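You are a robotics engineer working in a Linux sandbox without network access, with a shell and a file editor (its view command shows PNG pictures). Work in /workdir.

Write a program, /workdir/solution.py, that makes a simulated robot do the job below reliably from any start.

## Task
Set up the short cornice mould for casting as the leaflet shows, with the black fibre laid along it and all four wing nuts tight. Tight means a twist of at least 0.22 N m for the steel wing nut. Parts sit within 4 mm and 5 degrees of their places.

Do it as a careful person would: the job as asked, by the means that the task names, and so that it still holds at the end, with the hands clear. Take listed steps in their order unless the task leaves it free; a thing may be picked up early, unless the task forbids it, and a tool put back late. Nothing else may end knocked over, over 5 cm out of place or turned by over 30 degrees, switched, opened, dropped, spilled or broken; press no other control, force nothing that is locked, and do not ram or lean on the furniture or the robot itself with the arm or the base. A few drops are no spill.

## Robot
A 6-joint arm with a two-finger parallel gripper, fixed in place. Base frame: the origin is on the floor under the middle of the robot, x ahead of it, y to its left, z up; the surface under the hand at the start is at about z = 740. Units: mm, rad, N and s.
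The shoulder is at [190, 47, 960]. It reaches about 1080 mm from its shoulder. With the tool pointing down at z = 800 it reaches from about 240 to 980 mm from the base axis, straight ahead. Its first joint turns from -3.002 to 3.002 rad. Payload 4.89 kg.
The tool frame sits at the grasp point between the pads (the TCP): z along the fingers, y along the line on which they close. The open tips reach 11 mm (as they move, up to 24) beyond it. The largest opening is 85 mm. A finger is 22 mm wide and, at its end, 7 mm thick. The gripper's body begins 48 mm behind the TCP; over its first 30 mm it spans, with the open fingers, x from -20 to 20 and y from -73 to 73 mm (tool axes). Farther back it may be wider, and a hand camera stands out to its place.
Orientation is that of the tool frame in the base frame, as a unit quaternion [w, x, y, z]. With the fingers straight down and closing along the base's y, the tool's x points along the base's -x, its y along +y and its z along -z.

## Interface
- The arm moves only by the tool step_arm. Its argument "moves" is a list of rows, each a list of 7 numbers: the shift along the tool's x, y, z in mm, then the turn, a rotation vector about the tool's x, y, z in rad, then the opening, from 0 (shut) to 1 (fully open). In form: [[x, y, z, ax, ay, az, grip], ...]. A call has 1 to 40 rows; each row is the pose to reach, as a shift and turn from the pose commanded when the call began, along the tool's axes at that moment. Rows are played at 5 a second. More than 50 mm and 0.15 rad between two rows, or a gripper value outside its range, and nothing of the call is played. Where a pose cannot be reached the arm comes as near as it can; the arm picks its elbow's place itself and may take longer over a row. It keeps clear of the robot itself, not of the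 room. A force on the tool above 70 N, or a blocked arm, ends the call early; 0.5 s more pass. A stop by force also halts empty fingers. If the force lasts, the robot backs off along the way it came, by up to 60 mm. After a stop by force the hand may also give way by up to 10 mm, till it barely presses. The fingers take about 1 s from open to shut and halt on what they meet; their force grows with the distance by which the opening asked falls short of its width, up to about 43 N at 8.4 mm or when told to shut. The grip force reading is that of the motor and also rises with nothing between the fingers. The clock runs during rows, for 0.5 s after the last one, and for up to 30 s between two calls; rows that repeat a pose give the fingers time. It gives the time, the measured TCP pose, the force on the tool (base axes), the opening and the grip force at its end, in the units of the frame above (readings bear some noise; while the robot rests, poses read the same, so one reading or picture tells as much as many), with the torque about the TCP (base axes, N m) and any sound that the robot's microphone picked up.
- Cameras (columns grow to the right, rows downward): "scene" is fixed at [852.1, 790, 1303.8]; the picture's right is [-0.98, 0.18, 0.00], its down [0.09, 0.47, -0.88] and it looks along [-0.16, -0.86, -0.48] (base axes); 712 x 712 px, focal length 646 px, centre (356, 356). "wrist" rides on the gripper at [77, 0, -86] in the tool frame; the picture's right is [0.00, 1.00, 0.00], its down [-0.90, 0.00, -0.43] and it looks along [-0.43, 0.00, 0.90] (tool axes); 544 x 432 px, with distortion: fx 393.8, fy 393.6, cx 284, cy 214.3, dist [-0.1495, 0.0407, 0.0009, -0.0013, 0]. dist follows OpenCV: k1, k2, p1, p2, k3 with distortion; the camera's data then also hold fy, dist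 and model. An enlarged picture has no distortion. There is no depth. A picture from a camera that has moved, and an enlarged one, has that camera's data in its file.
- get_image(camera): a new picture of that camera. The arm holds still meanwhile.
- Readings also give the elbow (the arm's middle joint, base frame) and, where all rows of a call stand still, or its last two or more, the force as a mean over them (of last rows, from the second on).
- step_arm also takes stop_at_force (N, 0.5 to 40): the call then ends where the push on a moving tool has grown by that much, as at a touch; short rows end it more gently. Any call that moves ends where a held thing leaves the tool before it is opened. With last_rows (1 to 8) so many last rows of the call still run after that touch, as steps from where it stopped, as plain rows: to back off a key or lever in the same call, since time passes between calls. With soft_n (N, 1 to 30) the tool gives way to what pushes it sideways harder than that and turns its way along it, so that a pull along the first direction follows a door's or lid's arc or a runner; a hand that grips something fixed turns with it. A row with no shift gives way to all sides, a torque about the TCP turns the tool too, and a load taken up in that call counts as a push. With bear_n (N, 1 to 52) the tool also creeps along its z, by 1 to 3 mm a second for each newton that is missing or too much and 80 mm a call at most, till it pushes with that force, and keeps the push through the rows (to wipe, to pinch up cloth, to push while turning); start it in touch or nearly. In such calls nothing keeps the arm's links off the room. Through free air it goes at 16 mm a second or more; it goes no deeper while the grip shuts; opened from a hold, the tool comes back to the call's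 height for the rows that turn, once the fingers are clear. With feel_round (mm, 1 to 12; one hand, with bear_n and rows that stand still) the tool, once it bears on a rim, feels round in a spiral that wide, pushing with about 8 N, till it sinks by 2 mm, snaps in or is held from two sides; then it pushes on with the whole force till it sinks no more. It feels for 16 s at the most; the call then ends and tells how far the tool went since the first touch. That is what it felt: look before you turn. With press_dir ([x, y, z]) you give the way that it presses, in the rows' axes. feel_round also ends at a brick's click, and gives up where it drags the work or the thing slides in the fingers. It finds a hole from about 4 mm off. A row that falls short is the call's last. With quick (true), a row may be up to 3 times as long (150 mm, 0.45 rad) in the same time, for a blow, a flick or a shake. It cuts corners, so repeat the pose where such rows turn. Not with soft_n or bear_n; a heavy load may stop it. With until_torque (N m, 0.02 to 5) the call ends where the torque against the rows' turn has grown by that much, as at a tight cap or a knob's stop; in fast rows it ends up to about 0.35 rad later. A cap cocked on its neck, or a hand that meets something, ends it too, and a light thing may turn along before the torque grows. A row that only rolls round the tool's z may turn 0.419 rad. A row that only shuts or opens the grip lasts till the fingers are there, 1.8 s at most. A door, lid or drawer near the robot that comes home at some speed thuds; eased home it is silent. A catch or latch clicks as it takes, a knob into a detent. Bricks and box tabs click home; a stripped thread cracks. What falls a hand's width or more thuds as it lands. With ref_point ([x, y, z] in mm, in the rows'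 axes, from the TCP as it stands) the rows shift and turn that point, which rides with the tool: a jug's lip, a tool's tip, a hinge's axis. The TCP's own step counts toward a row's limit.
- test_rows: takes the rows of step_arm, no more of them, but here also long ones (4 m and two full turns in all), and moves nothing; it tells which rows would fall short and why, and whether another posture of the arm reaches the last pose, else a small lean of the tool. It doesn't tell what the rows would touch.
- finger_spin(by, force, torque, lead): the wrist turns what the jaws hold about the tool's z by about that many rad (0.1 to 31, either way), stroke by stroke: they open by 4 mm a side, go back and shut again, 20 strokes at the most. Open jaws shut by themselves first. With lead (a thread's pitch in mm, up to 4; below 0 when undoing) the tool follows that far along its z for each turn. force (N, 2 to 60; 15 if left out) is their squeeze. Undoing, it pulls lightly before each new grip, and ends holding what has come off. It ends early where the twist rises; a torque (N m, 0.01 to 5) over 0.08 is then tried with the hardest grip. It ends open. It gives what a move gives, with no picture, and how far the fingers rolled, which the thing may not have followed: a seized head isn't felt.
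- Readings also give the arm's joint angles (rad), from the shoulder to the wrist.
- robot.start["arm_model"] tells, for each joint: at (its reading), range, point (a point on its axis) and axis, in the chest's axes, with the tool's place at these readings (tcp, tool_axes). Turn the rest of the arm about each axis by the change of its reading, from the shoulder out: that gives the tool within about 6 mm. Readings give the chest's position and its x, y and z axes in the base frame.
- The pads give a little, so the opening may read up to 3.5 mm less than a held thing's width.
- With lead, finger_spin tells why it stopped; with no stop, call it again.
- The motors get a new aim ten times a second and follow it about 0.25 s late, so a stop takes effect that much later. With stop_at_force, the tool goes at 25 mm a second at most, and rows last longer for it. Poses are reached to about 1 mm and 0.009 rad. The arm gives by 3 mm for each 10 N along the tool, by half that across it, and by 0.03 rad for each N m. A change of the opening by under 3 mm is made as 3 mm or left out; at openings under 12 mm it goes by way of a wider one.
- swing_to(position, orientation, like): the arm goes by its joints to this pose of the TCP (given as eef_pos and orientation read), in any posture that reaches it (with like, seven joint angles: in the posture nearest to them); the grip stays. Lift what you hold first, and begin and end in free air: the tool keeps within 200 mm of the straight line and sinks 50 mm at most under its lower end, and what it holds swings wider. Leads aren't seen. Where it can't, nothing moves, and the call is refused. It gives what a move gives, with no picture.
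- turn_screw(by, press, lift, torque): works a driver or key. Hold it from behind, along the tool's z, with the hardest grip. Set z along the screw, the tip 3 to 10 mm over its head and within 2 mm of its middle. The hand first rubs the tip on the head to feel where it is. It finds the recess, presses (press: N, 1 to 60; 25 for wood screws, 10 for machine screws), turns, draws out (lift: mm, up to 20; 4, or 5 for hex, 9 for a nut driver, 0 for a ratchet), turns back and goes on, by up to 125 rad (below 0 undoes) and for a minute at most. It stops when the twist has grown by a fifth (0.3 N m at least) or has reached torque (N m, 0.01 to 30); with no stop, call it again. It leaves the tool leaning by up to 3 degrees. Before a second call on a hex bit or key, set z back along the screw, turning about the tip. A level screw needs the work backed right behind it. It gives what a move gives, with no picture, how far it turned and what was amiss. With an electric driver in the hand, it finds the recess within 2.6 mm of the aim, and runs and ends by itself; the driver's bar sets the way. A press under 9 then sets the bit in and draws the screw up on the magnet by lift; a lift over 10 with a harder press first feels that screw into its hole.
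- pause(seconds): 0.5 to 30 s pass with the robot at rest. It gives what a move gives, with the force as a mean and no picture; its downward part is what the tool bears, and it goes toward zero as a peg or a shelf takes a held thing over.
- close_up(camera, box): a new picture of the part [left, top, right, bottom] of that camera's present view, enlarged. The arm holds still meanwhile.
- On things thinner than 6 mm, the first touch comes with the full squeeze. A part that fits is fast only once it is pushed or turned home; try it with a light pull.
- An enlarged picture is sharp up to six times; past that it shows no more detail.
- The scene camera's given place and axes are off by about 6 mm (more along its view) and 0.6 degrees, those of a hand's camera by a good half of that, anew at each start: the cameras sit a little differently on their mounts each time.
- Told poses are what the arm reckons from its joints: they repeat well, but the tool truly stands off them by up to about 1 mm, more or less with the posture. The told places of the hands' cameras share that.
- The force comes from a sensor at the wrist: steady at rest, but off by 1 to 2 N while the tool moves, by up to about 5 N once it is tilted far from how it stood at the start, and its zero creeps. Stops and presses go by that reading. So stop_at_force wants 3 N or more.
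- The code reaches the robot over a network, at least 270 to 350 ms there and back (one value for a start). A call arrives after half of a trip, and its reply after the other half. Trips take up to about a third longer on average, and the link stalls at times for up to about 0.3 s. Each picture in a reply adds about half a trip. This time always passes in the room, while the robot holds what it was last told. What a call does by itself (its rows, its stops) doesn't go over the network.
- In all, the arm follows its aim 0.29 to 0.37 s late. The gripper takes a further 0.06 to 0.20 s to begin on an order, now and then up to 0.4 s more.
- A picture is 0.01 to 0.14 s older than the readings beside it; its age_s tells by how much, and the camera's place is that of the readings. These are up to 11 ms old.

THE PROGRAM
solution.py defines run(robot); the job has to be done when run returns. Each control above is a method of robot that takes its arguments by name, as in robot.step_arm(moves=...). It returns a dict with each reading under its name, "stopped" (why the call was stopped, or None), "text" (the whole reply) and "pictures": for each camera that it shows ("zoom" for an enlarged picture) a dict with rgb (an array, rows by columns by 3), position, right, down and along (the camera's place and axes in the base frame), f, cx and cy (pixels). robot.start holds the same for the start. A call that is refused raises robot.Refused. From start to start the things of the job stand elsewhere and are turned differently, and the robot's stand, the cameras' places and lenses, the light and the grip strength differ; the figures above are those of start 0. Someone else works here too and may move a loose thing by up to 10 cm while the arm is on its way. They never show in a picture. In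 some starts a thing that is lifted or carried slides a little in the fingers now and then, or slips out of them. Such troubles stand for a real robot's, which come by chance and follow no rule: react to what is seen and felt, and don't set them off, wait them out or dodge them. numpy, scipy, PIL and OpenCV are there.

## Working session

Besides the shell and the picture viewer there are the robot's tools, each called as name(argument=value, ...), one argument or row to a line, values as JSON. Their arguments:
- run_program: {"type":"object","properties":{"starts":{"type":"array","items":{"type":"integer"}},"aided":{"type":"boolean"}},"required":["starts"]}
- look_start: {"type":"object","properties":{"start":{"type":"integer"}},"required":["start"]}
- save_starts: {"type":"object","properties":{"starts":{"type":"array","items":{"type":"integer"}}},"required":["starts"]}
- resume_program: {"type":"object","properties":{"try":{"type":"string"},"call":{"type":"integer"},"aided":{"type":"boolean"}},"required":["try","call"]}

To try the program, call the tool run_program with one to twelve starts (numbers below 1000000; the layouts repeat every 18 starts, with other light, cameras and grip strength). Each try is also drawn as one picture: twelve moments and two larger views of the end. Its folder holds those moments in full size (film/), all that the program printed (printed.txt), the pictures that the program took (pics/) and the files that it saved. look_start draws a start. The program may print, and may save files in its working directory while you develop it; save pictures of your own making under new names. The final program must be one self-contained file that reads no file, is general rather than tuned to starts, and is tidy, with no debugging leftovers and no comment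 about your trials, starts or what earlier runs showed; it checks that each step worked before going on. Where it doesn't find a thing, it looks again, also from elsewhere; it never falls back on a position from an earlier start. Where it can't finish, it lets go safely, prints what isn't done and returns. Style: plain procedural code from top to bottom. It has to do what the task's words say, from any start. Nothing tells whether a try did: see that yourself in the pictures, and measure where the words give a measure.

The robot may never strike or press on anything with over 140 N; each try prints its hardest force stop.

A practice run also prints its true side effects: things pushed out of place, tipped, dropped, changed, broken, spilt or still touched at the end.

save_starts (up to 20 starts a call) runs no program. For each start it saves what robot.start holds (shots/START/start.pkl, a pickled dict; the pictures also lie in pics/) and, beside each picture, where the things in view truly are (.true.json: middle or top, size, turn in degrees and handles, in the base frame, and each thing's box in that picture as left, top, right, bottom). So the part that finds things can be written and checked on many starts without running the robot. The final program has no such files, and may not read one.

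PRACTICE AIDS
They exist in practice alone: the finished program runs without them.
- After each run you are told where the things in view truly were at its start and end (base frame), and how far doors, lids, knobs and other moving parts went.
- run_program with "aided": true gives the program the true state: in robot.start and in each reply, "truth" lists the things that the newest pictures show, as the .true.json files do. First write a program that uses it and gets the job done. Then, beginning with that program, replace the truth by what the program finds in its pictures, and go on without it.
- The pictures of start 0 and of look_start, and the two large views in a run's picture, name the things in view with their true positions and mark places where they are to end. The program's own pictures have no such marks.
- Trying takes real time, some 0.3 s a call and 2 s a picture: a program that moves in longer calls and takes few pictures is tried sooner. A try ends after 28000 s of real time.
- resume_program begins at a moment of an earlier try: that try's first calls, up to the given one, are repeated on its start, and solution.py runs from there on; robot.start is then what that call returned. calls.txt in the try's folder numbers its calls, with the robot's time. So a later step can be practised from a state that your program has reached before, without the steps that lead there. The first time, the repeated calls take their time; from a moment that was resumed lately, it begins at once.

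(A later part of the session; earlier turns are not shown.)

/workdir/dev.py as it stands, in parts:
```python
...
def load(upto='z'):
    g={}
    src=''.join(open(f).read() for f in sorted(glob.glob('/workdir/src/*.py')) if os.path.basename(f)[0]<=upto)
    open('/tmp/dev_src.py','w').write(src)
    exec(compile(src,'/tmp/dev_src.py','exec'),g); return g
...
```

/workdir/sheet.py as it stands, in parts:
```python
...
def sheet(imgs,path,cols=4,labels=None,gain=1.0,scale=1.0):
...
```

```bash
cd /workdir && cat src/a_geometry.py src/b_shapes.py src/c_fit.py
```

```text
from types import SimpleNamespace

import cv2
import numpy as np
from scipy.spatial.transform import Rotation

EX, EY, EZ = np.eye(3)


# ---------------------------------------------------------------- frames

def unit(v):
    return v / np.linalg.norm(v, axis=-1, keepdims=True)


def turn(vector):
    return Rotation.from_rotvec(vector).as_matrix()


def turn_of(matrix):
    return Rotation.from_matrix(matrix[:3, :3]).as_rotvec()


def frame(origin=(0, 0, 0), axes=np.eye(3)):
    pose = np.eye(4)
    pose[:3, :3] = axes
    pose[:3, 3] = origin
    return pose


def shift(x, y, z):
    return frame((x, y, z))


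def spin(axis, angle):
    return frame(axes=turn(axis * angle))


def inverse(pose):
    return frame(-pose[:3, :3].T @ pose[:3, 3], pose[:3, :3].T)


def carry(pose, points):
    return np.asarray(points, float) @ pose[:3, :3].T + pose[:3, 3]


def moved(pose, offset):
    """The pose shifted along the base axes."""
    return frame(offset) @ pose


def heading(vector):
    return np.arctan2(vector[1], vector[0])


def wrap(angle, period=2 * np.pi):
    return (angle + period / 2) % period - period / 2


def apart(a, b):
    """Distance and angle between two poses."""
    return np.linalg.norm(a[:3, 3] - b[:3, 3]), np.linalg.norm(turn_of(inverse(a) @ b))


def blend(a, b, share):
    return frame(a[:3, 3] + share * (b[:3, 3] - a[:3, 3]),
                 a[:3, :3] @ turn(share * turn_of(inverse(a) @ b)))


# ---------------------------------------------------------------- shapes
# A shape lists straight edges (ends and the normals of the two faces), rings
# (centre, axis, radius, hollow), cones (two centres, two radii) and the boxes
# (low and high corner) that fill it.

def prism(outline, axis, low, high):
    """Outward edges of an anticlockwise outline drawn out along an axis."""
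    u, v, w = np.roll(np.eye(3), -axis - 1, axis=0)
    corners = [a * u + b * v for a, b in outline]
    edges = []
    for before, here, after in zip(np.roll(corners, 1, 0), corners, np.roll(corners, -1, 0)):
        side, last = unit(np.cross(after - here, w)), unit(np.cross(here - before, w))
        edges.append((here + low * w, after + low * w, side, -w))
        edges.append((here + high * w, after + high * w, side, w))
        if np.cross(last, side) @ w > 0:
            edges.append((here + low * w, here + high * w, last, side))
    return edges


def rectangle(a, b):
    return [(-a, -b), (a, -b), (a, b), (-a, b)]


def mirrored(half):
    """An outline from its right half, given from bottom to top."""
    return list(half) + [(-a, b) for a, b in reversed(half)]


def box(x, y, z):
    """Corners of a box; a single number stands for a span from minus to plus."""
    return np.array([(-s, s) if np.isscalar(s) else sorted(s) for s in (x, y, z)], float).T


def shape(edges=(), rings=(), cones=(), boxes=()):
    return {"edges": np.array(edges, float).reshape(-1, 4, 3), "rings": list(rings),
            "cones": list(cones), "boxes": np.array(boxes, float).reshape(-1, 2, 3)}


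def point(x, y, z):
    return np.array([x, y, z], float)


SIDES = (-1, 1)
STUD_X, STUD_Y, STUD_TOP = 108.3, 75.0, 48.0
PEG_X, GROOVE_X, NOTCH_Y, PIN_Y = 50.0, 157.8, 41.0, 20.0
PLATE, RULE_TOP, NOTCH_Z, BRIDGE_TOP = 18.0, 42.0, 36.0, 30.0
STUDS = [point(a * STUD_X, b * STUD_Y, STUD_TOP) for a in SIDES for b in SIDES]
WING = [(7.3, 1.2), (12.1, 1.9), (19.1, 9.0), (20.6, 15.1), (18.0, 19.1), (12.9, 18.7), (6.2, 9.3)]

SHAPES = {
    "bed": shape(
        prism(rectangle(200, 100), 2, -PLATE, 0),
        [(s, EZ, 3.2, False) for s in STUDS]
        + [(point(a * 190.8, b * 50, 0.1), EZ, 4.0, False) for a in SIDES for b in SIDES],
        [(s * (1, 1, 0), s - EZ, 3.9, 3.9) for s in STUDS],
        [box(200, 100, (-PLATE, 0)), box(151, 59, (0, 24)), box(151, 36, (0, 33))]
        + [box(4, 4, (-STUD_TOP, 0)) + s for s in STUDS]),
    "rule": shape(
        prism(mirrored([(180, -15), (180, 15), (165, 15), (165, 8), (151, 8), (151, 15)]),
              2, 0, RULE_TOP),
        [(point(a * STUD_X, 0, z), n * EZ, 4.6, True) for a in SIDES for z, n in ((RULE_TOP, 1), (0, -1))]
        + [(point(a * PEG_X, 0, 54), EZ, 2.1, False) for a in SIDES],
        [(point(a * PEG_X, 0, RULE_TOP), point(a * PEG_X, 0, 53), 3, 3) for a in SIDES],
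        [box(151, 15, (0, RULE_TOP)), box(180, (-15, 8), (0, RULE_TOP))]
        + [box((a * 165, a * 180), 15, (0, RULE_TOP)) for a in SIDES]
        + [box(3, 3, (RULE_TOP, 54)) + a * PEG_X * EX for a in SIDES]),
    "stop": shape(
        prism([(b, a) for a, b in reversed(mirrored(
            [(65, 0), (65, 48), (49, 48), (49, NOTCH_Z), (33, NOTCH_Z), (33, 48)]))], 1, -6, 6),
        boxes=[box(65, 6, (0, NOTCH_Z)), box(33, 6, (0, 48))]
        + [box((a * 49, a * 65), 6, (0, 48)) for a in SIDES]),
    "lath": shape(prism(rectangle(174, 7), 2, 0, 20), boxes=[box(174, 7, (0, 20))]),
    "bridge": shape(
        prism([(b, a) for a, b in reversed(mirrored(
            [(59, 16), (59, 0), (87, 0), (87, BRIDGE_TOP)]))], 1, -9, 9),
        [(point(a * x, 0, z), n * EZ, r, True) for a in SIDES for x, r, low in ((STUD_Y, 4.1, 0), (PIN_Y, 3.5, 16))
         for z, n in ((BRIDGE_TOP, 1), (low, -1))],
        boxes=[box(87, 9, (16, BRIDGE_TOP))] + [box((a * 59, a * 87), 9, (0, 16)) for a in SIDES]),
    "pin": shape(
        rings=[(47 * EZ, EZ, 6.5, False), (32 * EZ, -EZ, 6.9, False), (0 * EZ, -EZ, 2.8, False)],
        cones=[(0 * EZ, 32 * EZ, 3, 3), (32 * EZ, 46 * EZ, 7, 7)],
        boxes=[box(3, 3, (0, 32)), box(7, 7, (32, 47))]),
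    "nut": shape(
        [e for a in SIDES for e in prism([(z, a * x) for x, z in WING[::-a]], 1, -1.5, 1.5)],
        [(0 * EZ, -EZ, 7.5, False), (0 * EZ, -EZ, 4.2, True), (9.4 * EZ, EZ, 6.2, False), (9.4 * EZ, EZ, 4.2, True)],
        [(0 * EZ, 9.4 * EZ, 7.5, 6.2)],
        [box(6.5, 6.5, (0, 9.4))] + [box((a * 6, a * 20.6), 1.5, (2, 19)) for a in SIDES]),
    "wad": shape(boxes=[box(37, 19, (0, 19))]),
    "rack": shape(prism(rectangle(90, 22), 2, 0, 40), boxes=[box(90, 22, (0, 40))]),
}


# ---------------------------------------------------------------- fitting shapes to pictures

def project(view, points):
    """Pixels and depths of points given in the base frame."""
    local = carry(inverse(view["eye"]), points)
    depth = np.maximum(local[..., 2:], 1.0)
    return local[..., :2] / depth * view["f"] + view["centre"], local[..., 2]


def rays(view, pixels):
    flat = (np.asarray(pixels, float) - view["centre"]) / view["f"]
    return np.concatenate([flat, np.ones_like(flat[..., :1])], -1) @ view["eye"][:3, :3].T


def on_level(view, pixels, z):
    way, eye = rays(view, pixels), view["eye"][:3, 3]
    return eye + way * (z - eye[2]) / np.minimum(way[..., 2:], -1e-3)


def in_picture(view, pixels, margin=0):
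    size = np.array(view["rgb"].shape[1::-1]) - 1
    return np.all((pixels >= margin) & (pixels <= size - margin), axis=-1)


def sample(image, pixels):
    grid = pixels.reshape(len(pixels), -1, 2).astype(np.float32)
    values = cv2.remap(image, grid, None, cv2.INTER_LINEAR, borderMode=cv2.BORDER_REPLICATE)
    return values.reshape(pixels.shape[:-1] + image.shape[2:])


def hidden(eye, points, boxes, grow=0.0):
    """Which points have one of the boxes between them and the eye."""
    if not len(boxes):
        return np.zeros(len(points), bool)
    way = (points - eye)[:, None, None, :]
    way = np.where(abs(way) < 1e-9, 1e-9, way)
    t = (boxes + np.array([[-grow], [grow]]) - eye) / way
    enter, leave = t.min(2).max(2), t.max(2).min(2)
    return ((enter < leave) & (enter < 1) & (leave > 0)).any(1)


def outline(form, eye, spacing):
    """Points and directions along the edges of a shape that an eye sees."""
    points, ways = [np.zeros((0, 3))], [np.zeros((0, 3))]

    def line(a, b, gap):
        count = max(2, int(np.linalg.norm(b - a) / gap))
        points.append(a + np.outer((np.arange(count) + 0.5) / count, b - a))
        ways.append(np.tile(unit(b - a), (count, 1)))

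    for a, b, one, other in form["edges"]:
        if max(one @ (eye - a), other @ (eye - a)) > 0:
            line(a, b, spacing * np.clip(np.linalg.norm(b - a) / 40, 0.4, 1.5))
    for centre, axis, radius, hollow in form["rings"]:
        angles = np.arange(24) * np.pi / 12
        first = unit(np.cross(axis, (0.6, 0.8, 0.0)))
        spokes = np.outer(np.cos(angles), first) + np.outer(np.sin(angles), np.cross(axis, first))
        sight = unit(eye - centre)
        seen = np.full(24, axis @ sight > 0.15) | ((spokes @ sight > 0.15) & (not hollow))
        points.append(centre + radius * spokes[seen])
        ways.append(np.cross(axis, spokes[seen]))
    for a, b, ra, rb in form["cones"]:
        side = np.cross(unit(b - a), unit(eye - a))
        if np.linalg.norm(side) > 0.15:
            for sign in SIDES:
                line(a + sign * ra * unit(side), b + sign * rb * unit(side), spacing * 0.6)
    points, ways = np.vstack(points), np.vstack(ways)
    seen = ~hidden(eye, points + 2 * unit(eye - points), form["boxes"], -0.3)
    return points[seen], ways[seen]


def find_edges(form, pose, view, reach, blockers):
    """For points on a shape's outline: the strongest colour steps within reach (mm) across it."""
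    eye = view["eye"][:3, 3]
    local = carry(inverse(pose), eye)
    points, ways = outline(form, local, np.clip(10 * np.linalg.norm(local) / view["f"], 1.5, 6))
    world = carry(pose, points)
    pixels, depth = project(view, world)
    along = project(view, carry(pose, points + 0.1 * ways))[0] - pixels
    scale = view["f"] / np.maximum(depth, 1)
    keep = (depth > 30) & in_picture(view, pixels, 5) & (np.linalg.norm(along, axis=1) > 0.015 * scale)
    for place, boxes, grow in blockers + view["blockers"]:
        back = inverse(place)
        keep[keep] = ~hidden(carry(back, eye), carry(back, world[keep]), boxes, grow)
    if keep.sum() < 3:
        return None
    points, pixels, scale, along = points[keep], pixels[keep], scale[keep], unit(along[keep])
    across = along[:, ::-1] * (1, -1)
    pitch = np.maximum(reach * scale / 14, 0.5)
    steps = pitch[:, None] * np.arange(-17, 18)
    spots = pixels[:, None] + steps[..., None] * across[:, None]
    colours = sum(sample(view["soft"], spots + k * along[:, None]) for k in (-3, -1.5, 0, 1.5, 3)) / 5
    slope = np.linalg.norm(colours[:, 2:] - colours[:, :-2], axis=2) / np.minimum(2 * pitch[:, None], 3)
    left, middle, right = slope[:, :-2], slope[:, 1:-1], slope[:, 2:]
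    peaks = np.where((middle > left) & (middle >= right), middle, 0)
    offsets = steps[:, 2:-2] + pitch[:, None] * 0.5 * (left - right) / np.minimum(left - 2 * middle + right, -1e-6)
    order = np.argsort(-peaks, axis=1)[:, :4]
    peaks, offsets = np.take_along_axis(peaks, order, 1), np.take_along_axis(offsets, order, 1)
    strength = peaks ** 2 / (peaks ** 2 + EDGE_STEP ** 2) * np.sqrt(peaks / (peaks[:, :1] + 1e-6))
    return {"view": view, "points": points, "across": across, "scale": scale, "strength": strength,
            "found": np.sum(pixels * across, 1)[:, None] + offsets}


EDGE_STEP = 3.0


def edge_terms(edge, pose, mount):
    """Misses (mm) of the found steps, and their slopes by the pose and by the camera's mount."""
    view = edge["view"]
    relative = inverse(view["eye"] @ mount) @ pose
    local = carry(relative, edge["points"])
    flat = local[:, :2] / local[:, 2:]
    place = np.sum((flat * view["f"] + view["centre"]) * edge["across"], 1)
    slope = np.c_[edge["across"], -np.sum(flat * edge["across"], 1)]
    own = slope @ relative[:3, :3]
    rows = np.c_[own, np.cross(edge["points"], own), -slope, -np.cross(local, slope)]
    return (edge["found"] - place[:, None]) / edge["scale"][:, None], rows


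def fit(form, pose, views, give, reaches=(4, 2, 1), blockers=(), mount_give=None):
    """Fit a shape's edges to pictures.

    give is how far the pose may be off: three shifts and three turns along its own axes.
    Returns the pose, the share of the outline that was found, and a correction of the
    camera's mount (where mount_give allows one).
    """
    give = np.maximum(np.r_[give, np.zeros(6) if mount_give is None else mount_give], 1e-7)
    total, mount, share = np.zeros(12), np.eye(4), 0.0
    for reach in reaches:
        edges = [find_edges(form, pose, dict(view, eye=view["eye"] @ mount), reach, list(blockers))
                 for view in views]
        edges = [dict(edge, view=view) for edge, view in zip(edges, views) if edge]
        if not edges:
            return pose, 0.0, mount
        strength = np.vstack([edge["strength"] for edge in edges])
        pixel = 1 / np.concatenate([edge["scale"] for edge in edges])[:, None]
        for spread in reach * np.array([0.6, 0.5, 0.4, 0.3, 0.25, 0.2, 0.2]):
            misses, rows = (np.vstack(part) for part in zip(*[edge_terms(e, pose, mount) for e in edges]))
            weight = strength * np.exp(-0.5 * misses ** 2 / (spread ** 2 + (0.6 * pixel) ** 2))
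            weight = weight / (weight.sum(1, keepdims=True) + 0.3) / (0.5 ** 2 + pixel ** 2)
            normal = rows.T @ (rows * weight.sum(1, keepdims=True)) + np.diag(give ** -2)
            step = np.linalg.solve(normal, rows.T @ np.sum(weight * misses, 1) - total / give ** 2)
            total += step
            pose = pose @ frame(step[:3], turn(step[3:6]))
            mount = mount @ frame(step[6:9], turn(step[9:]))
        share = np.mean(((abs(misses) < 0.35 + pixel) & (strength > 0.25)).any(1))
    return pose, share, mount
```

```bash
cd /workdir && cat src/d_arm.py mk.sh x_common.py x4.py dev.py
```

```text
# ---------------------------------------------------------------- the arm

JOINTS = [0, 1, 3, 4, 5, 6]
DOWN = frame(axes=np.diag([-1.0, 1.0, -1.0]))


def connect(robot):
    """The program's record of the robot and of what it has seen."""
    start, model = robot.start, robot.start["arm_model"]
    chest = frame(start["chest position"], np.array(start["chest axes"]).T)
    home = chest @ frame(model["tcp"], Rotation.from_matrix(np.array(model["tool_axes"]).T).as_matrix())
    cell = SimpleNamespace(
        robot=robot, home=home, aim=home, opening=start["grip_width"],
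        zero=np.array(model["at"])[JOINTS], limits=np.array(model["range"])[JOINTS],
        pivots=carry(chest, np.array(model["point"])[JOINTS]),
        axes=unit(np.array(model["axis"])[JOINTS] @ chest[:3, :3].T),
        lens=start["pictures"]["wrist"], correction=np.eye(4), held=None, things=[])
    cell.mount = inverse(home) @ camera_frame(cell.lens)
    note(cell, start)
    return cell


def note(cell, reply):
    w, x, y, z = reply["orientation"]
    cell.tool = frame(reply["eef_pos"], Rotation.from_quat([x, y, z, w]).as_matrix())
    cell.joints = np.array(reply["joint angles"])[JOINTS]
    cell.width = reply["grip_width"]
    cell.force = np.array(reply.get("mean force", reply["force"]), float)
    cell.moment = np.array(reply["moment"], float)
    cell.stopped = reply["stopped"]
    return reply


def forward(cell, joints):
    """The tool's pose, and the joints' points and axes, at these joint angles."""
    pose, pivots, axes = np.eye(4), [], []
    for pivot, axis, change in zip(cell.pivots, cell.axes, joints - cell.zero):
        pivots.append(pose[:3, :3] @ pivot + pose[:3, 3])
        axes.append(pose[:3, :3] @ axis)
        rotation = cv2.Rodrigues(axis * change)[0]
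        pose = pose @ frame(pivot - rotation @ pivot, rotation)
    return pose @ cell.home, np.array(pivots), np.array(axes)


def solve(cell, goal, spare=1.0):
    """Joint angles for a tool pose with the elbow up; None if it is out of reach."""
    base = cell.pivots[0]
    wrist = goal[:3, 3] - 240 * goal[:3, 2] - base
    if np.hypot(*wrist[:2]) < 300:
        return None
    first = heading(wrist) - np.arcsin(134 / np.hypot(*wrist[:2]))
    joints = np.array([first, 0.4, 1.5, 1.9, np.pi / 2, wrap(first - heading(goal[:3, 1]) + np.pi / 2)])
    for _ in range(25):
        pose, pivots, axes = forward(cell, joints)
        miss = np.r_[goal[:3, 3] - pose[:3, 3], 200 * cv2.Rodrigues(goal[:3, :3] @ pose[:3, :3].T)[0][:, 0]]
        if np.linalg.norm(miss) < 0.5:
            joints[5] = wrap(joints[5])
            room = np.r_[joints - cell.limits[:, 0] - (0, 0, 0.15, 0, 0, 0), cell.limits[:, 1] - joints,
                         np.sin(joints[4]) - 0.3]
            return joints if room.min() > 0.06 * spare or not spare else None
        slopes = np.c_[np.cross(axes, pose[:3, 3] - pivots), 200 * axes]
        step = np.linalg.solve(slopes @ slopes.T + 25 * np.eye(6), slopes @ miss)
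        joints = joints + step / max(1, abs(step).max() / 0.6)
        joints[2] = max(joints[2], 0.1)
    return None


def play(cell, poses, opening=None, **options):
    """Play tool poses as rows; returns whether all of them were run."""
    if opening is not None:
        cell.opening = float(np.clip(opening, 0, 85))
    for first in range(0, len(poses), 40):
        part = poses[first:first + 40]
        steps = [inverse(cell.aim) @ pose for pose in part]
        rows = [np.r_[step[:3, 3], turn_of(step), cell.opening / 85].tolist() for step in steps]
        note(cell, cell.robot.step_arm(moves=rows, **options))
        if cell.stopped or "bear_n" in options or "soft_n" in options:
            cell.aim = cell.tool
            return not cell.stopped
        cell.aim = part[-1]
    return True


def line(start, goal, step=40.0, angle=0.12):
    distance, turned = apart(start, goal)
    count = int(max(1, np.ceil(distance / step), np.ceil(turned / angle)))
    return [blend(start, goal, k / count) for k in range(1, count + 1)]


def go(cell, goal, opening=None, step=40.0, **options):
    return play(cell, line(cell.aim, goal, step) + [goal], opening, **options)


def sweep(cell, start, goal):
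    """Poses from start to goal that keep the wrist inside its range; None if there are none."""
    first, last = solve(cell, start, 0), solve(cell, goal)
    if first is None or last is None:
        return None
    if abs(first[5] - cell.joints[5]) > 5 and apart(start, cell.aim)[1] < 0.5:
        first[5] = cell.joints[5]
    base = cell.pivots[0] * (1, 1, 0)
    ends = np.array([[heading(p), np.hypot(*p[:2]), p[2]] for p in (start[:3, 3] - base, goal[:3, 3] - base)])
    length = np.hypot(abs(ends[1, 0] - ends[0, 0]) * ends[:, 1].max(), np.linalg.norm(ends[1, 1:] - ends[0, 1:]))
    turned = abs(last - first) @ (1, 0, 0, 0, 1, 1) + abs((last - first) @ (0, 1, 1, -1, 0, 0))
    count = int(np.ceil(max(length / 42, turned / 0.135, 1)))
    poses = []
    for share in np.arange(1, count) / count:
        bearing, radius, z = ends[0] + share * (ends[1] - ends[0])
        poses.append(frame(base + (radius * np.cos(bearing), radius * np.sin(bearing), z),
                           forward(cell, first + share * (last - first))[0][:3, :3]))
    return poses + [goal]


def jaws(cell, opening):
    play(cell, [cell.aim] * 3, opening)


def trim(cell, goal):
    """In free air, bring the measured pose as near to the goal as the arm's steps allow."""
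    for _ in range(3):
        offset = goal[:3, 3] - cell.tool[:3, 3]
        twist = turn_of(goal @ inverse(cell.tool))
        offset, twist = np.round(offset * 0.85), np.round(twist / ANGLE_STEP * 0.8) * ANGLE_STEP
        if not offset.any() and not twist.any():
            break
        play(cell, [frame(cell.aim[:3, 3] + offset, turn(twist) @ cell.aim[:3, :3])] * 3)
    cell.aim = frame(cell.tool[:3, 3] + np.clip(cell.aim[:3, 3] - cell.tool[:3, 3], -0.5, 0.5),
                     turn(np.clip(turn_of(cell.aim @ inverse(cell.tool)), -0.004, 0.004)) @ cell.tool[:3, :3])


ANGLE_STEP = np.radians(0.5)


def tip(opening):
    """How far the finger tips reach beyond the TCP."""
    return np.sqrt(57.5 ** 2 - (opening / 2 - 5.5) ** 2) - 33


def hand_boxes(opening):
    half, end = opening / 2, tip(opening)
    boxes = [box(20, 43, (-48, -100)), box(38, 38, (-100, -190)), box((-56, -30), 18, (-82, -125)),
             box((60, 98), 16, (-83, -117)), box((30, 70), 8, (-100, -130))]
    for side in SIDES:
        boxes += [box(11, (side * half, side * (half + 7.5)), (end, end - 38)),
                  box(8, (side * half, side * (half + 14)), (end - 6, end - 38)),
                  box(15, (side * half, side * (half + 31)), (end - 38, end - 58)),
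                  box(20, (side * 10, side * max(half + 31, 64)), (end - 58, -92))]
    return np.array(boxes)


# ---------------------------------------------------------------- pictures

def camera_frame(picture):
    axes = np.array([picture["right"], picture["down"], picture["along"]]).T
    return frame(picture["position"], Rotation.from_matrix(axes).as_matrix())


def as_view(picture, eye):
    rgb = np.ascontiguousarray(picture["rgb"])
    return {"rgb": rgb, "soft": cv2.GaussianBlur(rgb.astype(np.float32), (0, 0), 0.8), "eye": eye,
            "f": picture["f"], "centre": np.array([picture["cx"], picture["cy"]]) - 0.5, "blockers": []}


def raw_pixels(cell, tool, points):
    """Where points lie in the hand camera's plain picture."""
    local = carry(inverse(tool @ cell.mount @ cell.correction), points)
    flat = local[:, :2] / np.maximum(local[:, 2:], 1)
    square = np.minimum(np.sum(flat ** 2, 1, keepdims=True), 1.5)
    k1, k2 = cell.lens["dist"][:2]
    return flat * (1 + k1 * square + k2 * square ** 2) * cell.lens["f"] + (cell.lens["cx"], cell.lens["cy"])


def look(cell, points=None, margin=8.0):
    """An undistorted picture of the hand camera, enlarged to these points if any are given."""
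    size = np.array(cell.lens["rgb"].shape[1::-1], float)
    low, high = np.zeros(2), size
    if points is not None:
        points = np.atleast_2d(points)
        pixels = np.clip(raw_pixels(cell, cell.tool, points), 0, size)
        distance = np.linalg.norm(points.mean(0) - (cell.tool @ cell.mount)[:3, 3])
        span = np.ptp(pixels, axis=0) + 2 * margin * cell.lens["f"] / distance
        span = size * np.clip((span / size).max(), 1 / 6, 1)
        low = np.clip((pixels.min(0) + pixels.max(0) - span) / 2, 0, size - span)
        high = low + span
    reply = cell.robot.close_up(camera="wrist", box=[int(round(v)) for v in (*low, *high)])
    picture = reply["pictures"]["zoom"]
    told = camera_frame(picture)
    cell.tool = told @ inverse(cell.mount)
    view = as_view(picture, told @ cell.correction)
    view["tool"] = cell.tool
    view["blockers"] = [(cell.tool, hand_boxes(cell.width)[5:], 1.5)]
    return view

#!/bin/bash
# mk.sh upto extra.py : build solution.py from src parts (letters <= upto) plus a dev script
cd /workdir; : > solution.py
for f in src/*.py; do b=$(basename $f); [[ "${b:0:1}" > "$1" ]] || cat $f >> solution.py; done
shift; for f in "$@"; do cat $f >> solution.py; done
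python3 -m py_compile solution.py

import pickle
np.set_printoptions(suppress=True,precision=2,linewidth=200)
BED=frame([735.66,-169.44,758],turn(EZ*np.radians(45.1+180)))
CORR=frame([1.06,0.22,-4.36],turn(np.array([0,0.48,0.33])/300))
VIEWS=[]
def boot(robot):
    s0=pickle.load(open('/workdir/shots/0/start.pkl','rb'))
    cell=connect(SimpleNamespace(start=s0)); cell.robot=robot; cell.correction=CORR
    note(cell,robot.start); cell.aim=cell.tool; cell.opening=cell.width
    return cell
def say(cell,tag,ref=BED):
    d=inverse(ref)@cell.tool
    print(tag,'pos',d[:3,3],'aim-meas',cell.aim[:3,3]-cell.tool[:3,3],'F',cell.force,'M',cell.moment,'w',cell.width,cell.stopped)
def keep(v):
    VIEWS.append({k:x for k,x in v.items() if k!='soft'}); pickle.dump(VIEWS,open('views.pkl','wb')); return v
def scene(cell,X,half=40):
    sc=pickle.load(open('/workdir/shots/0/start.pkl','rb'))['pictures']['scene']
    v=as_view(sc,camera_frame(sc)); u=project(v,X)[0]
    p=cell.robot.close_up(camera='scene',box=[int(u[0]-half),int(u[1]-half),int(u[0]+half),int(u[1]+half)])['pictures']['zoom']
    return keep(as_view(p,camera_frame(p)))
def travel(cell,goal,opening=None): play(cell,sweep(cell,cell.aim,goal)+[goal],opening)
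def run(robot):
    cell=boot(robot); cell.opening=0
    say(cell,'start')
    a=cell.aim
    def rep(tag):
        d=inverse(BED)@cell.tool
        print(tag,d[:3,3],'yaw',round(1000*wrap(heading(d[:3,0]),np.pi),1),'tilt',1000*d[:2,2],'F',BED[:3,:3].T@cell.force,'M',BED[:3,:3].T@cell.moment,cell.stopped is not None)
    for k in range(3):
        play(cell,[moved(a,[0,0,-1-k])]*3); rep('press')
    a=cell.aim
    for dx,dy in ((1,0),(1,1),(0,1),(-1,1),(-1,0),(-1,-1),(0,-1),(1,-1),(2,0),(0,2),(-2,0),(0,-2),(0,0)):
        play(cell,[moved(a,[dx,dy,0])]*3); rep((dx,dy))
        if cell.force[2]<0: break
    keep(look(cell))
    scene(cell,carry(BED,[-STUD_X,-STUD_Y,48]),20);scene(cell,carry(BED,[STUD_X,-STUD_Y,48]),20)
    go(cell,moved(cell.aim,[0,0,-50]),step=2,stop_at_force=10); rep('in')
import glob,pickle,os,sys,json,time
import numpy as np,cv2
from sheet import sheet
def load(upto='z'):
    g={}
    src=''.join(open(f).read() for f in sorted(glob.glob('/workdir/src/*.py')) if os.path.basename(f)[0]<=upto)
    open('/tmp/dev_src.py','w').write(src)
    exec(compile(src,'/tmp/dev_src.py','exec'),g); return g
def draw(g,view,items,gain=1.3):
    im=np.clip(view['rgb']*gain,0,255).astype(np.uint8).copy()
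    for form,pose in items:
        if isinstance(form,str): form=g['SHAPES'][form]
        eye=g['carry'](g['inverse'](pose),view['eye'][:3,3])
        if not len(form['edges']) and not form['rings']:
            form=g['shape']([e for b in form['boxes'] for e in g['prism']([(b[0,0],b[0,1]),(b[1,0],b[0,1]),(b[1,0],b[1,1]),(b[0,0],b[1,1])],2,b[0,2],b[1,2])])
        P,_=g['outline'](form,eye,np.clip(8*np.linalg.norm(eye)/view['f'],0.7,6))
        u,d=g['project'](view,g['carry'](pose,P))
        for x,y in u[(d>20)&g['in_picture'](view,u)]: cv2.circle(im,(int(x*16),int(y*16)),12,(0,255,255),-1,cv2.LINE_AA,4)
    return im
```

```bash
cd /workdir && cat x2.py x3.py x1.py sheet.py; ls runs/ runs/011_start0 start0/pics; cat runs/011_start0/printed.txt
```

```text
def run(robot):
    cell=boot(robot)
    rule=frame([578,-10,740],turn(EZ*np.radians(46+180)))
    G=shift(0,0,RULE_TOP-28+tip(30))@spin(EZ,np.pi)@DOWN     # tool in the rule's frame
    go(cell,moved(rule@G,[0,0,150]),44)
    v=keep(look(cell)); rule,sh,_=fit(SHAPES['rule'],rule,[v],[2,2,.5,0,0,.02],(2,1)); print(rule[:3,3],sh)
    go(cell,moved(rule@G,[0,0,45])); trim(cell,moved(rule@G,[0,0,45]))
    go(cell,rule@G,stop_at_force=8); say(cell,'down',rule)
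    jaws(cell,0); say(cell,'shut',rule)
    def inhand(G):
        v=keep(look(cell))
        p,sh,_=fit(SHAPES['rule'],cell.tool@inverse(G),[v],[3,1,3,.02,.03,.02],(2,1,.5)); G2=inverse(p)@cell.tool
        print('in hand',(G@inverse(G2))[:3,3],turn_of(G@inverse(G2))*1000,sh); return G2
    G=inhand(G)
    go(cell,moved(cell.aim,[0,0,10]),step=5); G=inhand(G)
    go(cell,moved(cell.aim,[0,0,80]),step=20); say(cell,'up',rule); G=inhand(G)
    goal=BED@shift(0,-STUD_Y,0)
    go(cell,blend(cell.aim,moved(goal@G,[0,0,75]),0.5)); G=inhand(G)
    go(cell,moved(goal@G,[0,0,75])); G=inhand(G)
    go(cell,moved(goal@G,[0,0,52])); trim(cell,moved(goal@G,[0,0,52]))
    d=inverse(goal)@cell.tool@inverse(G); print('holes',carry(d,[[STUD_X,0,0],[-STUD_X,0,0]]))
    go(cell,moved(cell.aim,[0,0,-56]),step=2,stop_at_force=6); say(cell,'in')
    d=inverse(goal)@cell.tool@inverse(G); print('holes',carry(d,[[STUD_X,0,0],[-STUD_X,0,0]]))
    jaws(cell,42); say(cell,'open')
    go(cell,moved(cell.aim,[0,0,150])); keep(look(cell))
    # nut
    nut=frame([350.6,-328.3,747.6],turn(EZ*np.radians(60.4)))@spin(EX,np.pi/2)
    G=frame([0,-7.5+1+tip(41),13.5],np.array([EZ,-EX,-EY]).T); print(np.linalg.det(G[:3,:3]))
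    print(solve(cell,nut@G))
    go(cell,moved(nut@G,[0,0,150]),52); go(cell,moved(nut@G,[0,0,40])); trim(cell,moved(nut@G,[0,0,40]))
    v=keep(look(cell,nut[:3,3],25)); nut,sh,_=fit(SHAPES['nut'],nut,[v],[2,.3,2,0,.05,0],(2,1,.5)); print(nut[:3,3],sh)
    go(cell,nut@G,stop_at_force=6); say(cell,'down',nut)
    jaws(cell,0); say(cell,'shut',nut)
    def nuthand(G):
        p=cell.tool@inverse(G); v=keep(look(cell,carry(p,[0,0,9]),25))
        p,sh,_=fit(SHAPES['nut'],p,[v],[1,3,3,.2,.1,.1],(3,2,1,.5)); G2=inverse(p)@cell.tool
        print('in hand',(G@inverse(G2))[:3,3],turn_of(G@inverse(G2))*1000,sh); return G2
    go(cell,moved(cell.aim,[0,0,150]),step=20); G=nuthand(G)
    best=None
    for s in (0,np.pi):
        stand=BED@shift(0,-STUD_Y,RULE_TOP+3)@spin(EZ,s)@spin(EX,np.radians(20))
        T=stand@G
        if (inverse(BED)@T)[1,2]>0: best=T
    print(solve(cell,best),(inverse(BED)@best))
    go(cell,moved(best,[0,0,100])); G=nuthand(G)
    go(cell,moved(best,[0,0,10])); go(cell,moved(best,[0,0,-5]),step=2,stop_at_force=3); say(cell,'set'); G=nuthand(G)
    scene(cell,best[:3,3],150)
    jaws(cell,55); keep(look(cell,best[:3,3],50))
    go(cell,cell.aim@shift(0,0,-40)); go(cell,moved(cell.aim,[0,0,60])); scene(cell,best[:3,3],30)
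def run(robot):
    cell=boot(robot); cell.opening=0
    say(cell,'start')
    a=cell.aim
    pts=[moved(a,[r*np.cos(t),r*np.sin(t),0]) for t,r in zip(np.arange(24)*0.8,np.linspace(0.6,2.0,24))]+[a]*4
    r=play(cell,pts,bear_n=5); say(cell,'search'); print(robot.pause(seconds=0.5)['text'])
    go(cell,moved(cell.aim,[0,0,-50]),step=2,stop_at_force=10); say(cell,'in')
    keep(look(cell))
    jaws(cell,42); say(cell,'open')
    go(cell,moved(cell.aim,[0,0,150])); keep(look(cell))
    # nut
    nut=frame([350.6,-328.3,747.6],turn(EZ*np.radians(60.4)))@spin(EX,np.pi/2)
    G=frame([0,-7.5+1+tip(41),13.5],np.array([EZ,-EX,-EY]).T)
    travel(cell,moved(nut@G,[0,0,150]),52); go(cell,moved(nut@G,[0,0,40])); trim(cell,moved(nut@G,[0,0,40]))
    v=keep(look(cell,nut[:3,3],25)); nut,sh,_=fit(SHAPES['nut'],nut,[v],[2,.3,2,0,.05,0],(2,1,.5)); print(nut[:3,3],sh)
    go(cell,nut@G,stop_at_force=6); say(cell,'down',nut)
    jaws(cell,0); say(cell,'shut',nut)
    def nuthand(G):
        p=cell.tool@inverse(G); v=keep(look(cell,carry(p,[0,0,9]),25))
        p,sh,_=fit(SHAPES['nut'],p,[v],[1,3,3,.2,.1,.1],(3,2,1,.5)); G2=inverse(p)@cell.tool
        print('in hand',(G@inverse(G2))[:3,3],turn_of(G@inverse(G2))*1000,sh); return G2
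    G=nuthand(G)
    go(cell,moved(cell.aim,[0,0,150]),step=20); G=nuthand(G)
    best=None
    for s in (0,np.pi):
      for l in (20,-20):
        stand=BED@shift(0,-STUD_Y,RULE_TOP+3)@spin(EZ,s)@spin(EX,np.radians(l))
        T=stand@G
        if (inverse(BED)@T)[1,2]>0 and T[2,2]<0: best=T
    print(solve(cell,best),(inverse(BED)@best))
    travel(cell,moved(best,[0,0,100])); G=nuthand(G)
    go(cell,moved(best,[0,0,10])); go(cell,moved(best,[0,0,-5]),step=2,stop_at_force=3); say(cell,'set'); G=nuthand(G)
    scene(cell,best[:3,3],150)
    jaws(cell,55); keep(look(cell,best[:3,3],50))
    go(cell,cell.aim@shift(0,0,-40)); go(cell,moved(cell.aim,[0,0,60])); scene(cell,best[:3,3],30)
def run(robot):
    cell=boot(robot)
    rule=frame([611.8,-62.35,740],turn(EZ*np.radians(44.17)))
    G=shift(0,0,RULE_TOP-24+tip(30))@DOWN     # tool in the rule's frame
    go(cell,moved(frame(rule[:3,3],cell.aim[:3,:3]),[0,0,300]))
    go(cell,moved(rule@G,[0,0,120]),44)
    v=keep(look(cell)); rule,sh,_=fit(SHAPES['rule'],rule,[v],[2,2,.5,0,0,.02],(2,1)); print(rule[:3,3],sh)
    go(cell,moved(rule@G,[0,0,45])); trim(cell,moved(rule@G,[0,0,45]))
    go(cell,rule@G,stop_at_force=8); say(cell,'down',rule)
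    jaws(cell,0); say(cell,'shut',rule)
    go(cell,moved(cell.aim,[0,0,90]),step=20); say(cell,'up',rule)
    goal=BED@shift(0,STUD_Y,0)@spin(EZ,np.pi)
    go(cell,moved(goal@G,[0,0,75]))
    v=keep(look(cell)); v2=keep(look(cell,carry(cell.tool@inverse(G),[[-50,15,42],[-50,-15,42],[-75,0,42],[-25,0,42]])))
    p,sh,_=fit(SHAPES['rule'],cell.tool@inverse(G),[v,v2],[3,1,3,.02,.03,.02],(2,1,.5)); G2=inverse(p)@cell.tool
    print('in hand',(G@inverse(G2))[:3,3],turn_of(G@inverse(G2))*1000,sh); G=G2
    go(cell,moved(goal@G,[0,0,52])); trim(cell,moved(goal@G,[0,0,52]))
    d=inverse(goal)@cell.tool@inverse(G); print('holes',carry(d,[[STUD_X,0,0],[-STUD_X,0,0]]))
    say(cell,'over')
    go(cell,moved(cell.aim,[0,0,-56]),step=2,stop_at_force=6); say(cell,'in')
    d=inverse(goal)@cell.tool@inverse(G); print('holes',carry(d,[[STUD_X,0,0],[-STUD_X,0,0]]))
    print(robot.pause(seconds=1)['text'])
    scene(cell,BED[:3,3],120)
    jaws(cell,42); say(cell,'open')
    go(cell,moved(cell.aim,[0,0,150])); keep(look(cell))
import numpy as np, cv2
def sheet(imgs,path,cols=4,labels=None,gain=1.0,scale=1.0):
    h=max(i.shape[0] for i in imgs); w=max(i.shape[1] for i in imgs)
    rows=(len(imgs)+cols-1)//cols
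    M=np.zeros((rows*h,cols*w,3),np.uint8)
    for k,im in enumerate(imgs):
        im=np.clip(im.astype(float)*gain,0,255).astype(np.uint8).copy()
        if im.ndim==2: im=np.dstack([im]*3)
        if labels is not None: cv2.putText(im,str(labels[k]),(4,16),0,0.55,(255,255,0),1,cv2.LINE_AA)
        M[(k//cols)*h:(k//cols)*h+im.shape[0],(k%cols)*w:(k%cols)*w+im.shape[1]]=im
    if scale!=1: M=cv2.resize(M,None,fx=scale,fy=scale,interpolation=cv2.INTER_AREA)
    cv2.imwrite(path,M[:,:,::-1])
runs/:
002_start13
004_start0
005_start0
006_start0
007_start0
008_start0
009_start0
010_start0
011_start0

runs/011_start0:
calls.txt
film
film.png
pics
printed.txt
solution.py
views.pkl

start0/pics:
000_scene.json
000_scene.png
000_wrist.json
000_wrist.png
start pos [  4.76 -75.39  85.8 ] aim-meas [0. 0. 0.] F [ 0.1 -0.2 -2.6] M [0.03 0.02 0.  ] w 30.1 stopped in row 11: the force on the tool changed by as much as was asked; the commanded pose now lies on the row's line, as far along as the tool got
press [  4.69 -75.46  85.8 ] yaw -1.3 tilt [1.23 8.15] F [ 0.18 -0.4  -0.49] M [-0.05 -0.2  -0.03] False
press [  4.69 -75.46  85.8 ] yaw -1.3 tilt [1.23 8.15] F [ 0.35 -0.57  2.41] M [-0.04  0.03 -0.02] False
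press [  4.69 -75.46  85.8 ] yaw -1.3 tilt [1.23 8.15] F [ 0.47 -0.88  4.8 ] M [-0.07  0.06 -0.01] False
(1, 0) [  4.41 -75.03  85.7 ] yaw 0.6 tilt [2.3  5.54] F [ 1.58 -2.29  5.12] M [-0.09 -0.01 -0.03] False
(1, 1) [  4.41 -75.17  85.8 ] yaw 1.4 tilt [ 1.98 10.01] F [ 2.54 -0.03  4.73] M [0.01 0.02 0.02] False
(0, 1) [  4.41 -75.6   85.8 ] yaw 1.3 tilt [ 2.75 11.85] F [0.63 2.   4.3 ] M [ 0.04 -0.04 -0.02] False
(-1, 1) [  4.48 -75.67  85.7 ] yaw 1.3 tilt [ 2.75 11.85] F [-1.57  1.73  4.3 ] M [ 0.04 -0.02  0.  ] False
(-1, 0) [  4.97 -75.74  85.7 ] yaw 1.4 tilt [1.22 8.16] F [-2.47  0.12  4.48] M [-0.04 -0.06  0.  ] False
(-1, -1) [  4.97 -75.74  85.7 ] yaw 1.4 tilt [1.22 8.16] F [-2.47 -0.05  4.46] M [-0.01 -0.06  0.  ] False
(0, -1) [  5.11 -75.6   85.7 ] yaw 0.6 tilt [3.06 7.38] F [-1.94 -1.95  4.78] M [-0.08 -0.07 -0.01] False
(1, -1) [  5.19 -74.4   85.8 ] yaw 0.6 tilt [1.53 3.69] F [ 1.25 -2.13  5.  ] M [-0.14 -0.01  0.04] False
(2, 0) [  4.27 -74.18  85.6 ] yaw 1.4 tilt [2.3  5.54] F [ 2.54 -1.26  4.84] M [-0.06  0.1   0.05] False
(0, 2) [  4.05 -75.95  85.9 ] yaw -1.3 tilt [ 4.61 11.08] F [0.46 2.33 4.31] M [ 0.05 -0.04  0.01] False
(-2, 0) [  5.18 -76.66  85.7 ] yaw 0.6 tilt [1.22 8.15] F [-2.65  0.32  4.91] M [-0.06 -0.01  0.01] False
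(0, -2) [  6.11 -74.33  85.6 ] yaw -1.3 tilt [3.38 2.92] F [-0.67 -2.53  5.08] M [-0.09 -0.05  0.  ] False
(0, 0) [  6.11 -74.47  85.6 ] yaw -1.3 tilt [3.07 7.38] F [ 2.39 -0.33  4.97] M [0.01 0.04 0.05] False
in [  6.04 -74.54  85.6 ] yaw -1.3 tilt [4.15 4.77] F [-0.   -0.14 -1.9 ] M [ 0.06 -0.   -0.01] True
```

View /workdir/start0/pics/000_scene.png

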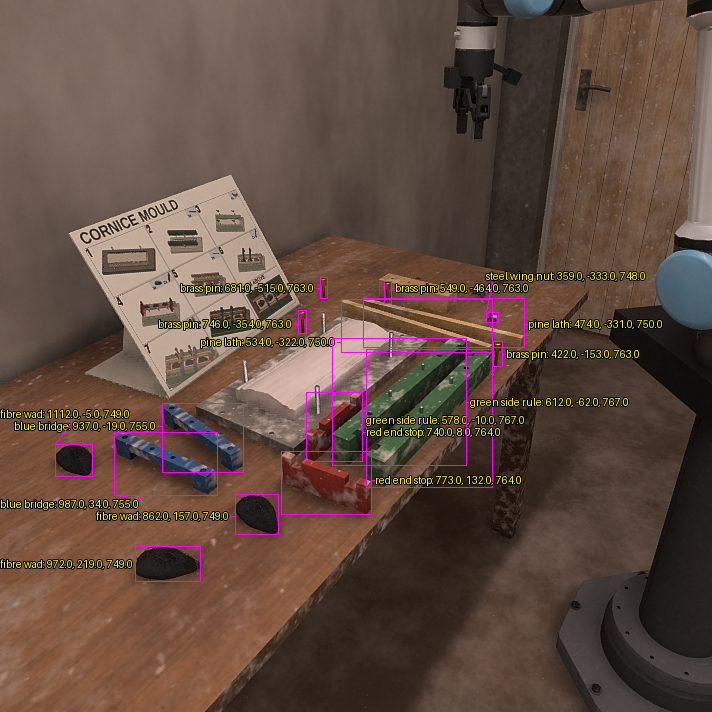

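```bash
cd /workdir && ls -lat v | head -50; ls runs/002_start13/pics | head -40; ls runs/004_start0 runs/005_start0 runs/006_start0 runs/007_start0; cat runs/009_start0/printed.txt; cat runs/010_start0/printed.txt; cat runs/009_start0/calls.txt | cut -c1-200
```

```text
total 30400
drwxr-xr-x 9 agent agent    4096 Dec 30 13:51 ..
-rw-r--r-- 1 agent agent 2135742 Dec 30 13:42 a.png
-rw-r--r-- 1 agent agent 1907163 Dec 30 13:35 c.png
drwxr-xr-x 2 agent agent    4096 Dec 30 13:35 .
-rw-r--r-- 1 agent agent 1964291 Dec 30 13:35 b.png
-rw-r--r-- 1 agent agent 6611481 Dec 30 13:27 leaf.png
-rw-r--r-- 1 agent agent 5415181 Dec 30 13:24 wrists.png
-rw-r--r-- 1 agent agent 4460013 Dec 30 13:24 scenes2.png
-rw-r--r-- 1 agent agent 4228865 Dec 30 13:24 scenes1.png
-rw-r--r-- 1 agent agent 4378734 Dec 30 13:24 scenes0.png
000_scene.json
000_scene.png
000_wrist.json
000_wrist.png
001_zoom.json
001_zoom.png
002_zoom.json
002_zoom.png
003_zoom.json
003_zoom.png
004_zoom.json
004_zoom.png
005_zoom.json
005_zoom.png
006_zoom.json
006_zoom.png
007_zoom.json
007_zoom.png
009_zoom.json
009_zoom.png
010_zoom.json
010_zoom.png
011_zoom.json
011_zoom.png
runs/004_start0:
calls.txt
film
film.png
log.pkl
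pics
printed.txt
solution.py

runs/005_start0:
calls.txt
film
film.png
log.pkl
pics
printed.txt
solution.py

runs/006_start0:
calls.txt
film
film.png
log.pkl
pics
printed.txt
solution.py

runs/007_start0:
calls.txt
film
film.png
pics
printed.txt
solution.py
[578.55 -10.03 739.98] 0.96875
down pos [ 0.52  0.15 37.72] aim-meas [ 0.25  0.47 -0.02] F [ 0.2 -0.2  0.5] M [0.03 0.05 0.  ] w 45.1 None
shut pos [ 0.44  0.08 37.82] aim-meas [ 0.25  0.37 -0.12] F [-0.21  0.05  0.3 ] M [ 0.02 -0.01  0.01] w 30.1 None
in hand [-0.42 -0.04  0.28] [-7.98 -7.52 -0.24] 0.9629629629629629
in hand [-3.93 -0.03 -8.45] [-2.51 20.58  2.21] 0.7931034482758621
up pos [  0.79  -0.42 127.72] aim-meas [ 0.85  0.27 -0.02] F [ 0.1  0.  -2.9] M [ 0.    0.02 -0.01] w 30.1 None
in hand [-0.57  0.03 -1.32] [-1.09  0.24 -0.25] 0.7777777777777778
in hand [ 0.13  0.   -0.59] [ 2.29 -4.84  1.42] 0.7090909090909091
in hand [-0.08  0.19 -0.11] [ 4.18 -3.43 -0.72] 0.7678571428571429
holes [[ 108.66    0.65   51.91]
 [-107.94   -0.15   51.37]]
in pos [  4.76 -75.24  97.  ] aim-meas [0. 0. 0.] F [-0.2 -0.2 -1.2] M [ 0.06 -0.07  0.  ] w 30.1 stopped in row 5: the force on the tool changed by as much as was asked; the commanded pose now lies on the row's line, as far along as the tool got
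holes [[ 108.5     0.54   49.12]
 [-108.1    -0.1    48.98]]
open pos [  4.76 -75.24  97.  ] aim-meas [0. 0. 0.] F [-0.23 -0.22  0.18] M [ 0.03 -0.02  0.  ] w 42.3 None
1.0
[-1.14  0.37  2.3   2.68  1.57  2.52]
Traceback (most recent call last):
  File "solution.py", line 533, in run
    go(cell,moved(nut@G,[0,0,150]),52); go(cell,moved(nut@G,[0,0,40])); trim(cell,moved(nut@G,[0,0,40]))
                                                                        ~~~~^^^^^^^^^^^^^^^^^^^^^^^^^^^^
  File "solution.py", line 415, in trim
    play(cell, [frame(cell.aim[:3, 3] + offset, turn(twist) @ cell.aim[:3, :3])] * 3)
    ~~~~^^^^^^^^^^^^^^^^^^^^^^^^^^^^^^^^^^^^^^^^^^^^^^^^^^^^^^^^^^^^^^^^^^^^^^^^^^^^^
  File "solution.py", line 385, in play
    note(cell, cell.robot.step_arm(moves=rows, **options))
               ~~~~~~~~~~~~~~~~~~~^^^^^^^^^^^^^^^^^^^^^^^
Refused: row 1 steps farther than a row can; nothing moved
start pos [  5.4  -74.89  96.3 ] aim-meas [0. 0. 0.] F [-0.03 -0.01  0.1 ] M [-0.01  0.02  0.  ] w 42.3 None
search pos [  5.33 -74.26  96.3 ] aim-meas [0. 0. 0.] F [ 0.89 -1.63  4.87] M [-0.05 -0.06 -0.01] w 30.1 None
time_s: 67.0
eef_pos: [679.3, -120.8, 854.3]
orientation: [0.001, -0.384, 0.923, -0.007]
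force: [0.7, -2.1, 6.1]
mean force: [0.67, -2.01, 6.1]
moment: [-0.06, -0.03, -0.02]
grip_width: 30.1
gripper_force: 43.3
joint angles: [-0.403, 0.497, 0.0, 1.726, 2.234, 1.58, -1.19]
elbow: [249.1, -73.1, 1332.9]
chest position: [-0.1, -0.1, 959.9]
chest axes: [[1.0, 0.0, 0.0001], [0.0, 1.0, 0.0], [-0.0001, 0.0, 1.0]]
in pos [  5.33 -74.26  96.3 ] aim-meas [0. 0. 0.] F [0.2 0.  1. ] M [0.   0.02 0.  ] w 30.1 stopped in row 4: the force on the tool changed by as much as was asked; the commanded pose now lies on the row's line, as far along as the tool got
open pos [  5.12 -75.46  96.4 ] aim-meas [ 0.7 -1.  -0.1] F [ 0.1  -0.02 -0.12] M [0.01 0.01 0.  ] w 42.3 None
[ 350.7  -328.3   747.84] 0.9661016949152542
down pos [-0.1  16.86 12.45] aim-meas [ 0.96 -0.42 -0.85] F [0.2 0.  0.1] M [0.   0.03 0.  ] w 52.5 None
shut pos [-0.19 17.16 12.5 ] aim-meas [ 0.96 -0.32 -1.15] F [ 0.18 -0.2   0.6 ] M [0.04 0.04 0.01] w 40.9 None
in hand [0.39 0.49 1.46] [-16.54  -6.01  -1.89] 0.9923076923076923
in hand [0.02 0.05 0.04] [-5.35 -2.36  5.59] 0.9576923076923077
[-0.19  0.95  2.06  4.14  2.13 -2.91] [[ -0.01   1.     0.     0.25]
 [  0.36  -0.     0.93 -85.06]
 [  0.93   0.01  -0.36  61.8 ]
 [  0.     0.     0.     1.  ]]
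in hand [ 0.   -0.16 -0.06] [-4.42  0.34 -4.37] 0.9923076923076923
set pos [  0.93 -83.86 106.8 ] aim-meas [0. 0. 0.] F [-0.4 -1.3  2.3] M [0.   0.19 0.26] w 40.9 stopped in row 3: the force on the tool changed by as much as was asked; the commanded pose now lies on the row's line, as far along as the tool got
in hand [-0.05 -2.26  1.61] [-188.58    4.32    2.51] 0.9846153846153847
1 3.6 s step_arm
2 6.2 s step_arm
3 6.5 s close_up
4 8.3 s step_arm
5 11.2 s step_arm
6 13.4 s step_arm
7 15.5 s step_arm
8 17.9 s step_arm
9 18.2 s close_up
10 18.7 s close_up
11 20.3 s step_arm
12 26.9 s step_arm
13 28.7 s pause
14 29.0 s close_up
15 31.1 s step_arm
16 33.1 s step_arm
17 35.9 s step_arm
18 36.2 s close_up
19 38.8 s step_arm
20 41.7 s step_arm
21 43.9 s step_arm
22 44.2 s close_up
23 46.0 s step_arm
24 46.3 s close_up
25 48.5 s step_arm
26 48.8 s close_up
27 50.5 s step_arm
28 50.8 s close_up
29 52.6 s step_arm
30 52.9 s close_up
31 54.5 s step_arm
32 56.3 s step_arm
33 58.2 s step_arm
34 60.2 s step_arm
35 60.5 s close_up
36 64.1 s step_arm
37 65.8 s step_arm
```

```bash
cd /workdir && python3 -c "
import pickle
from sheet import sheet
V=pickle.load(open('runs/011_start0/views.pkl','rb'))
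print(len(V))
sheet([v['rgb'] for v in V],'v/a.png',cols=3,gain=1.3)
"
```

```text
3
```

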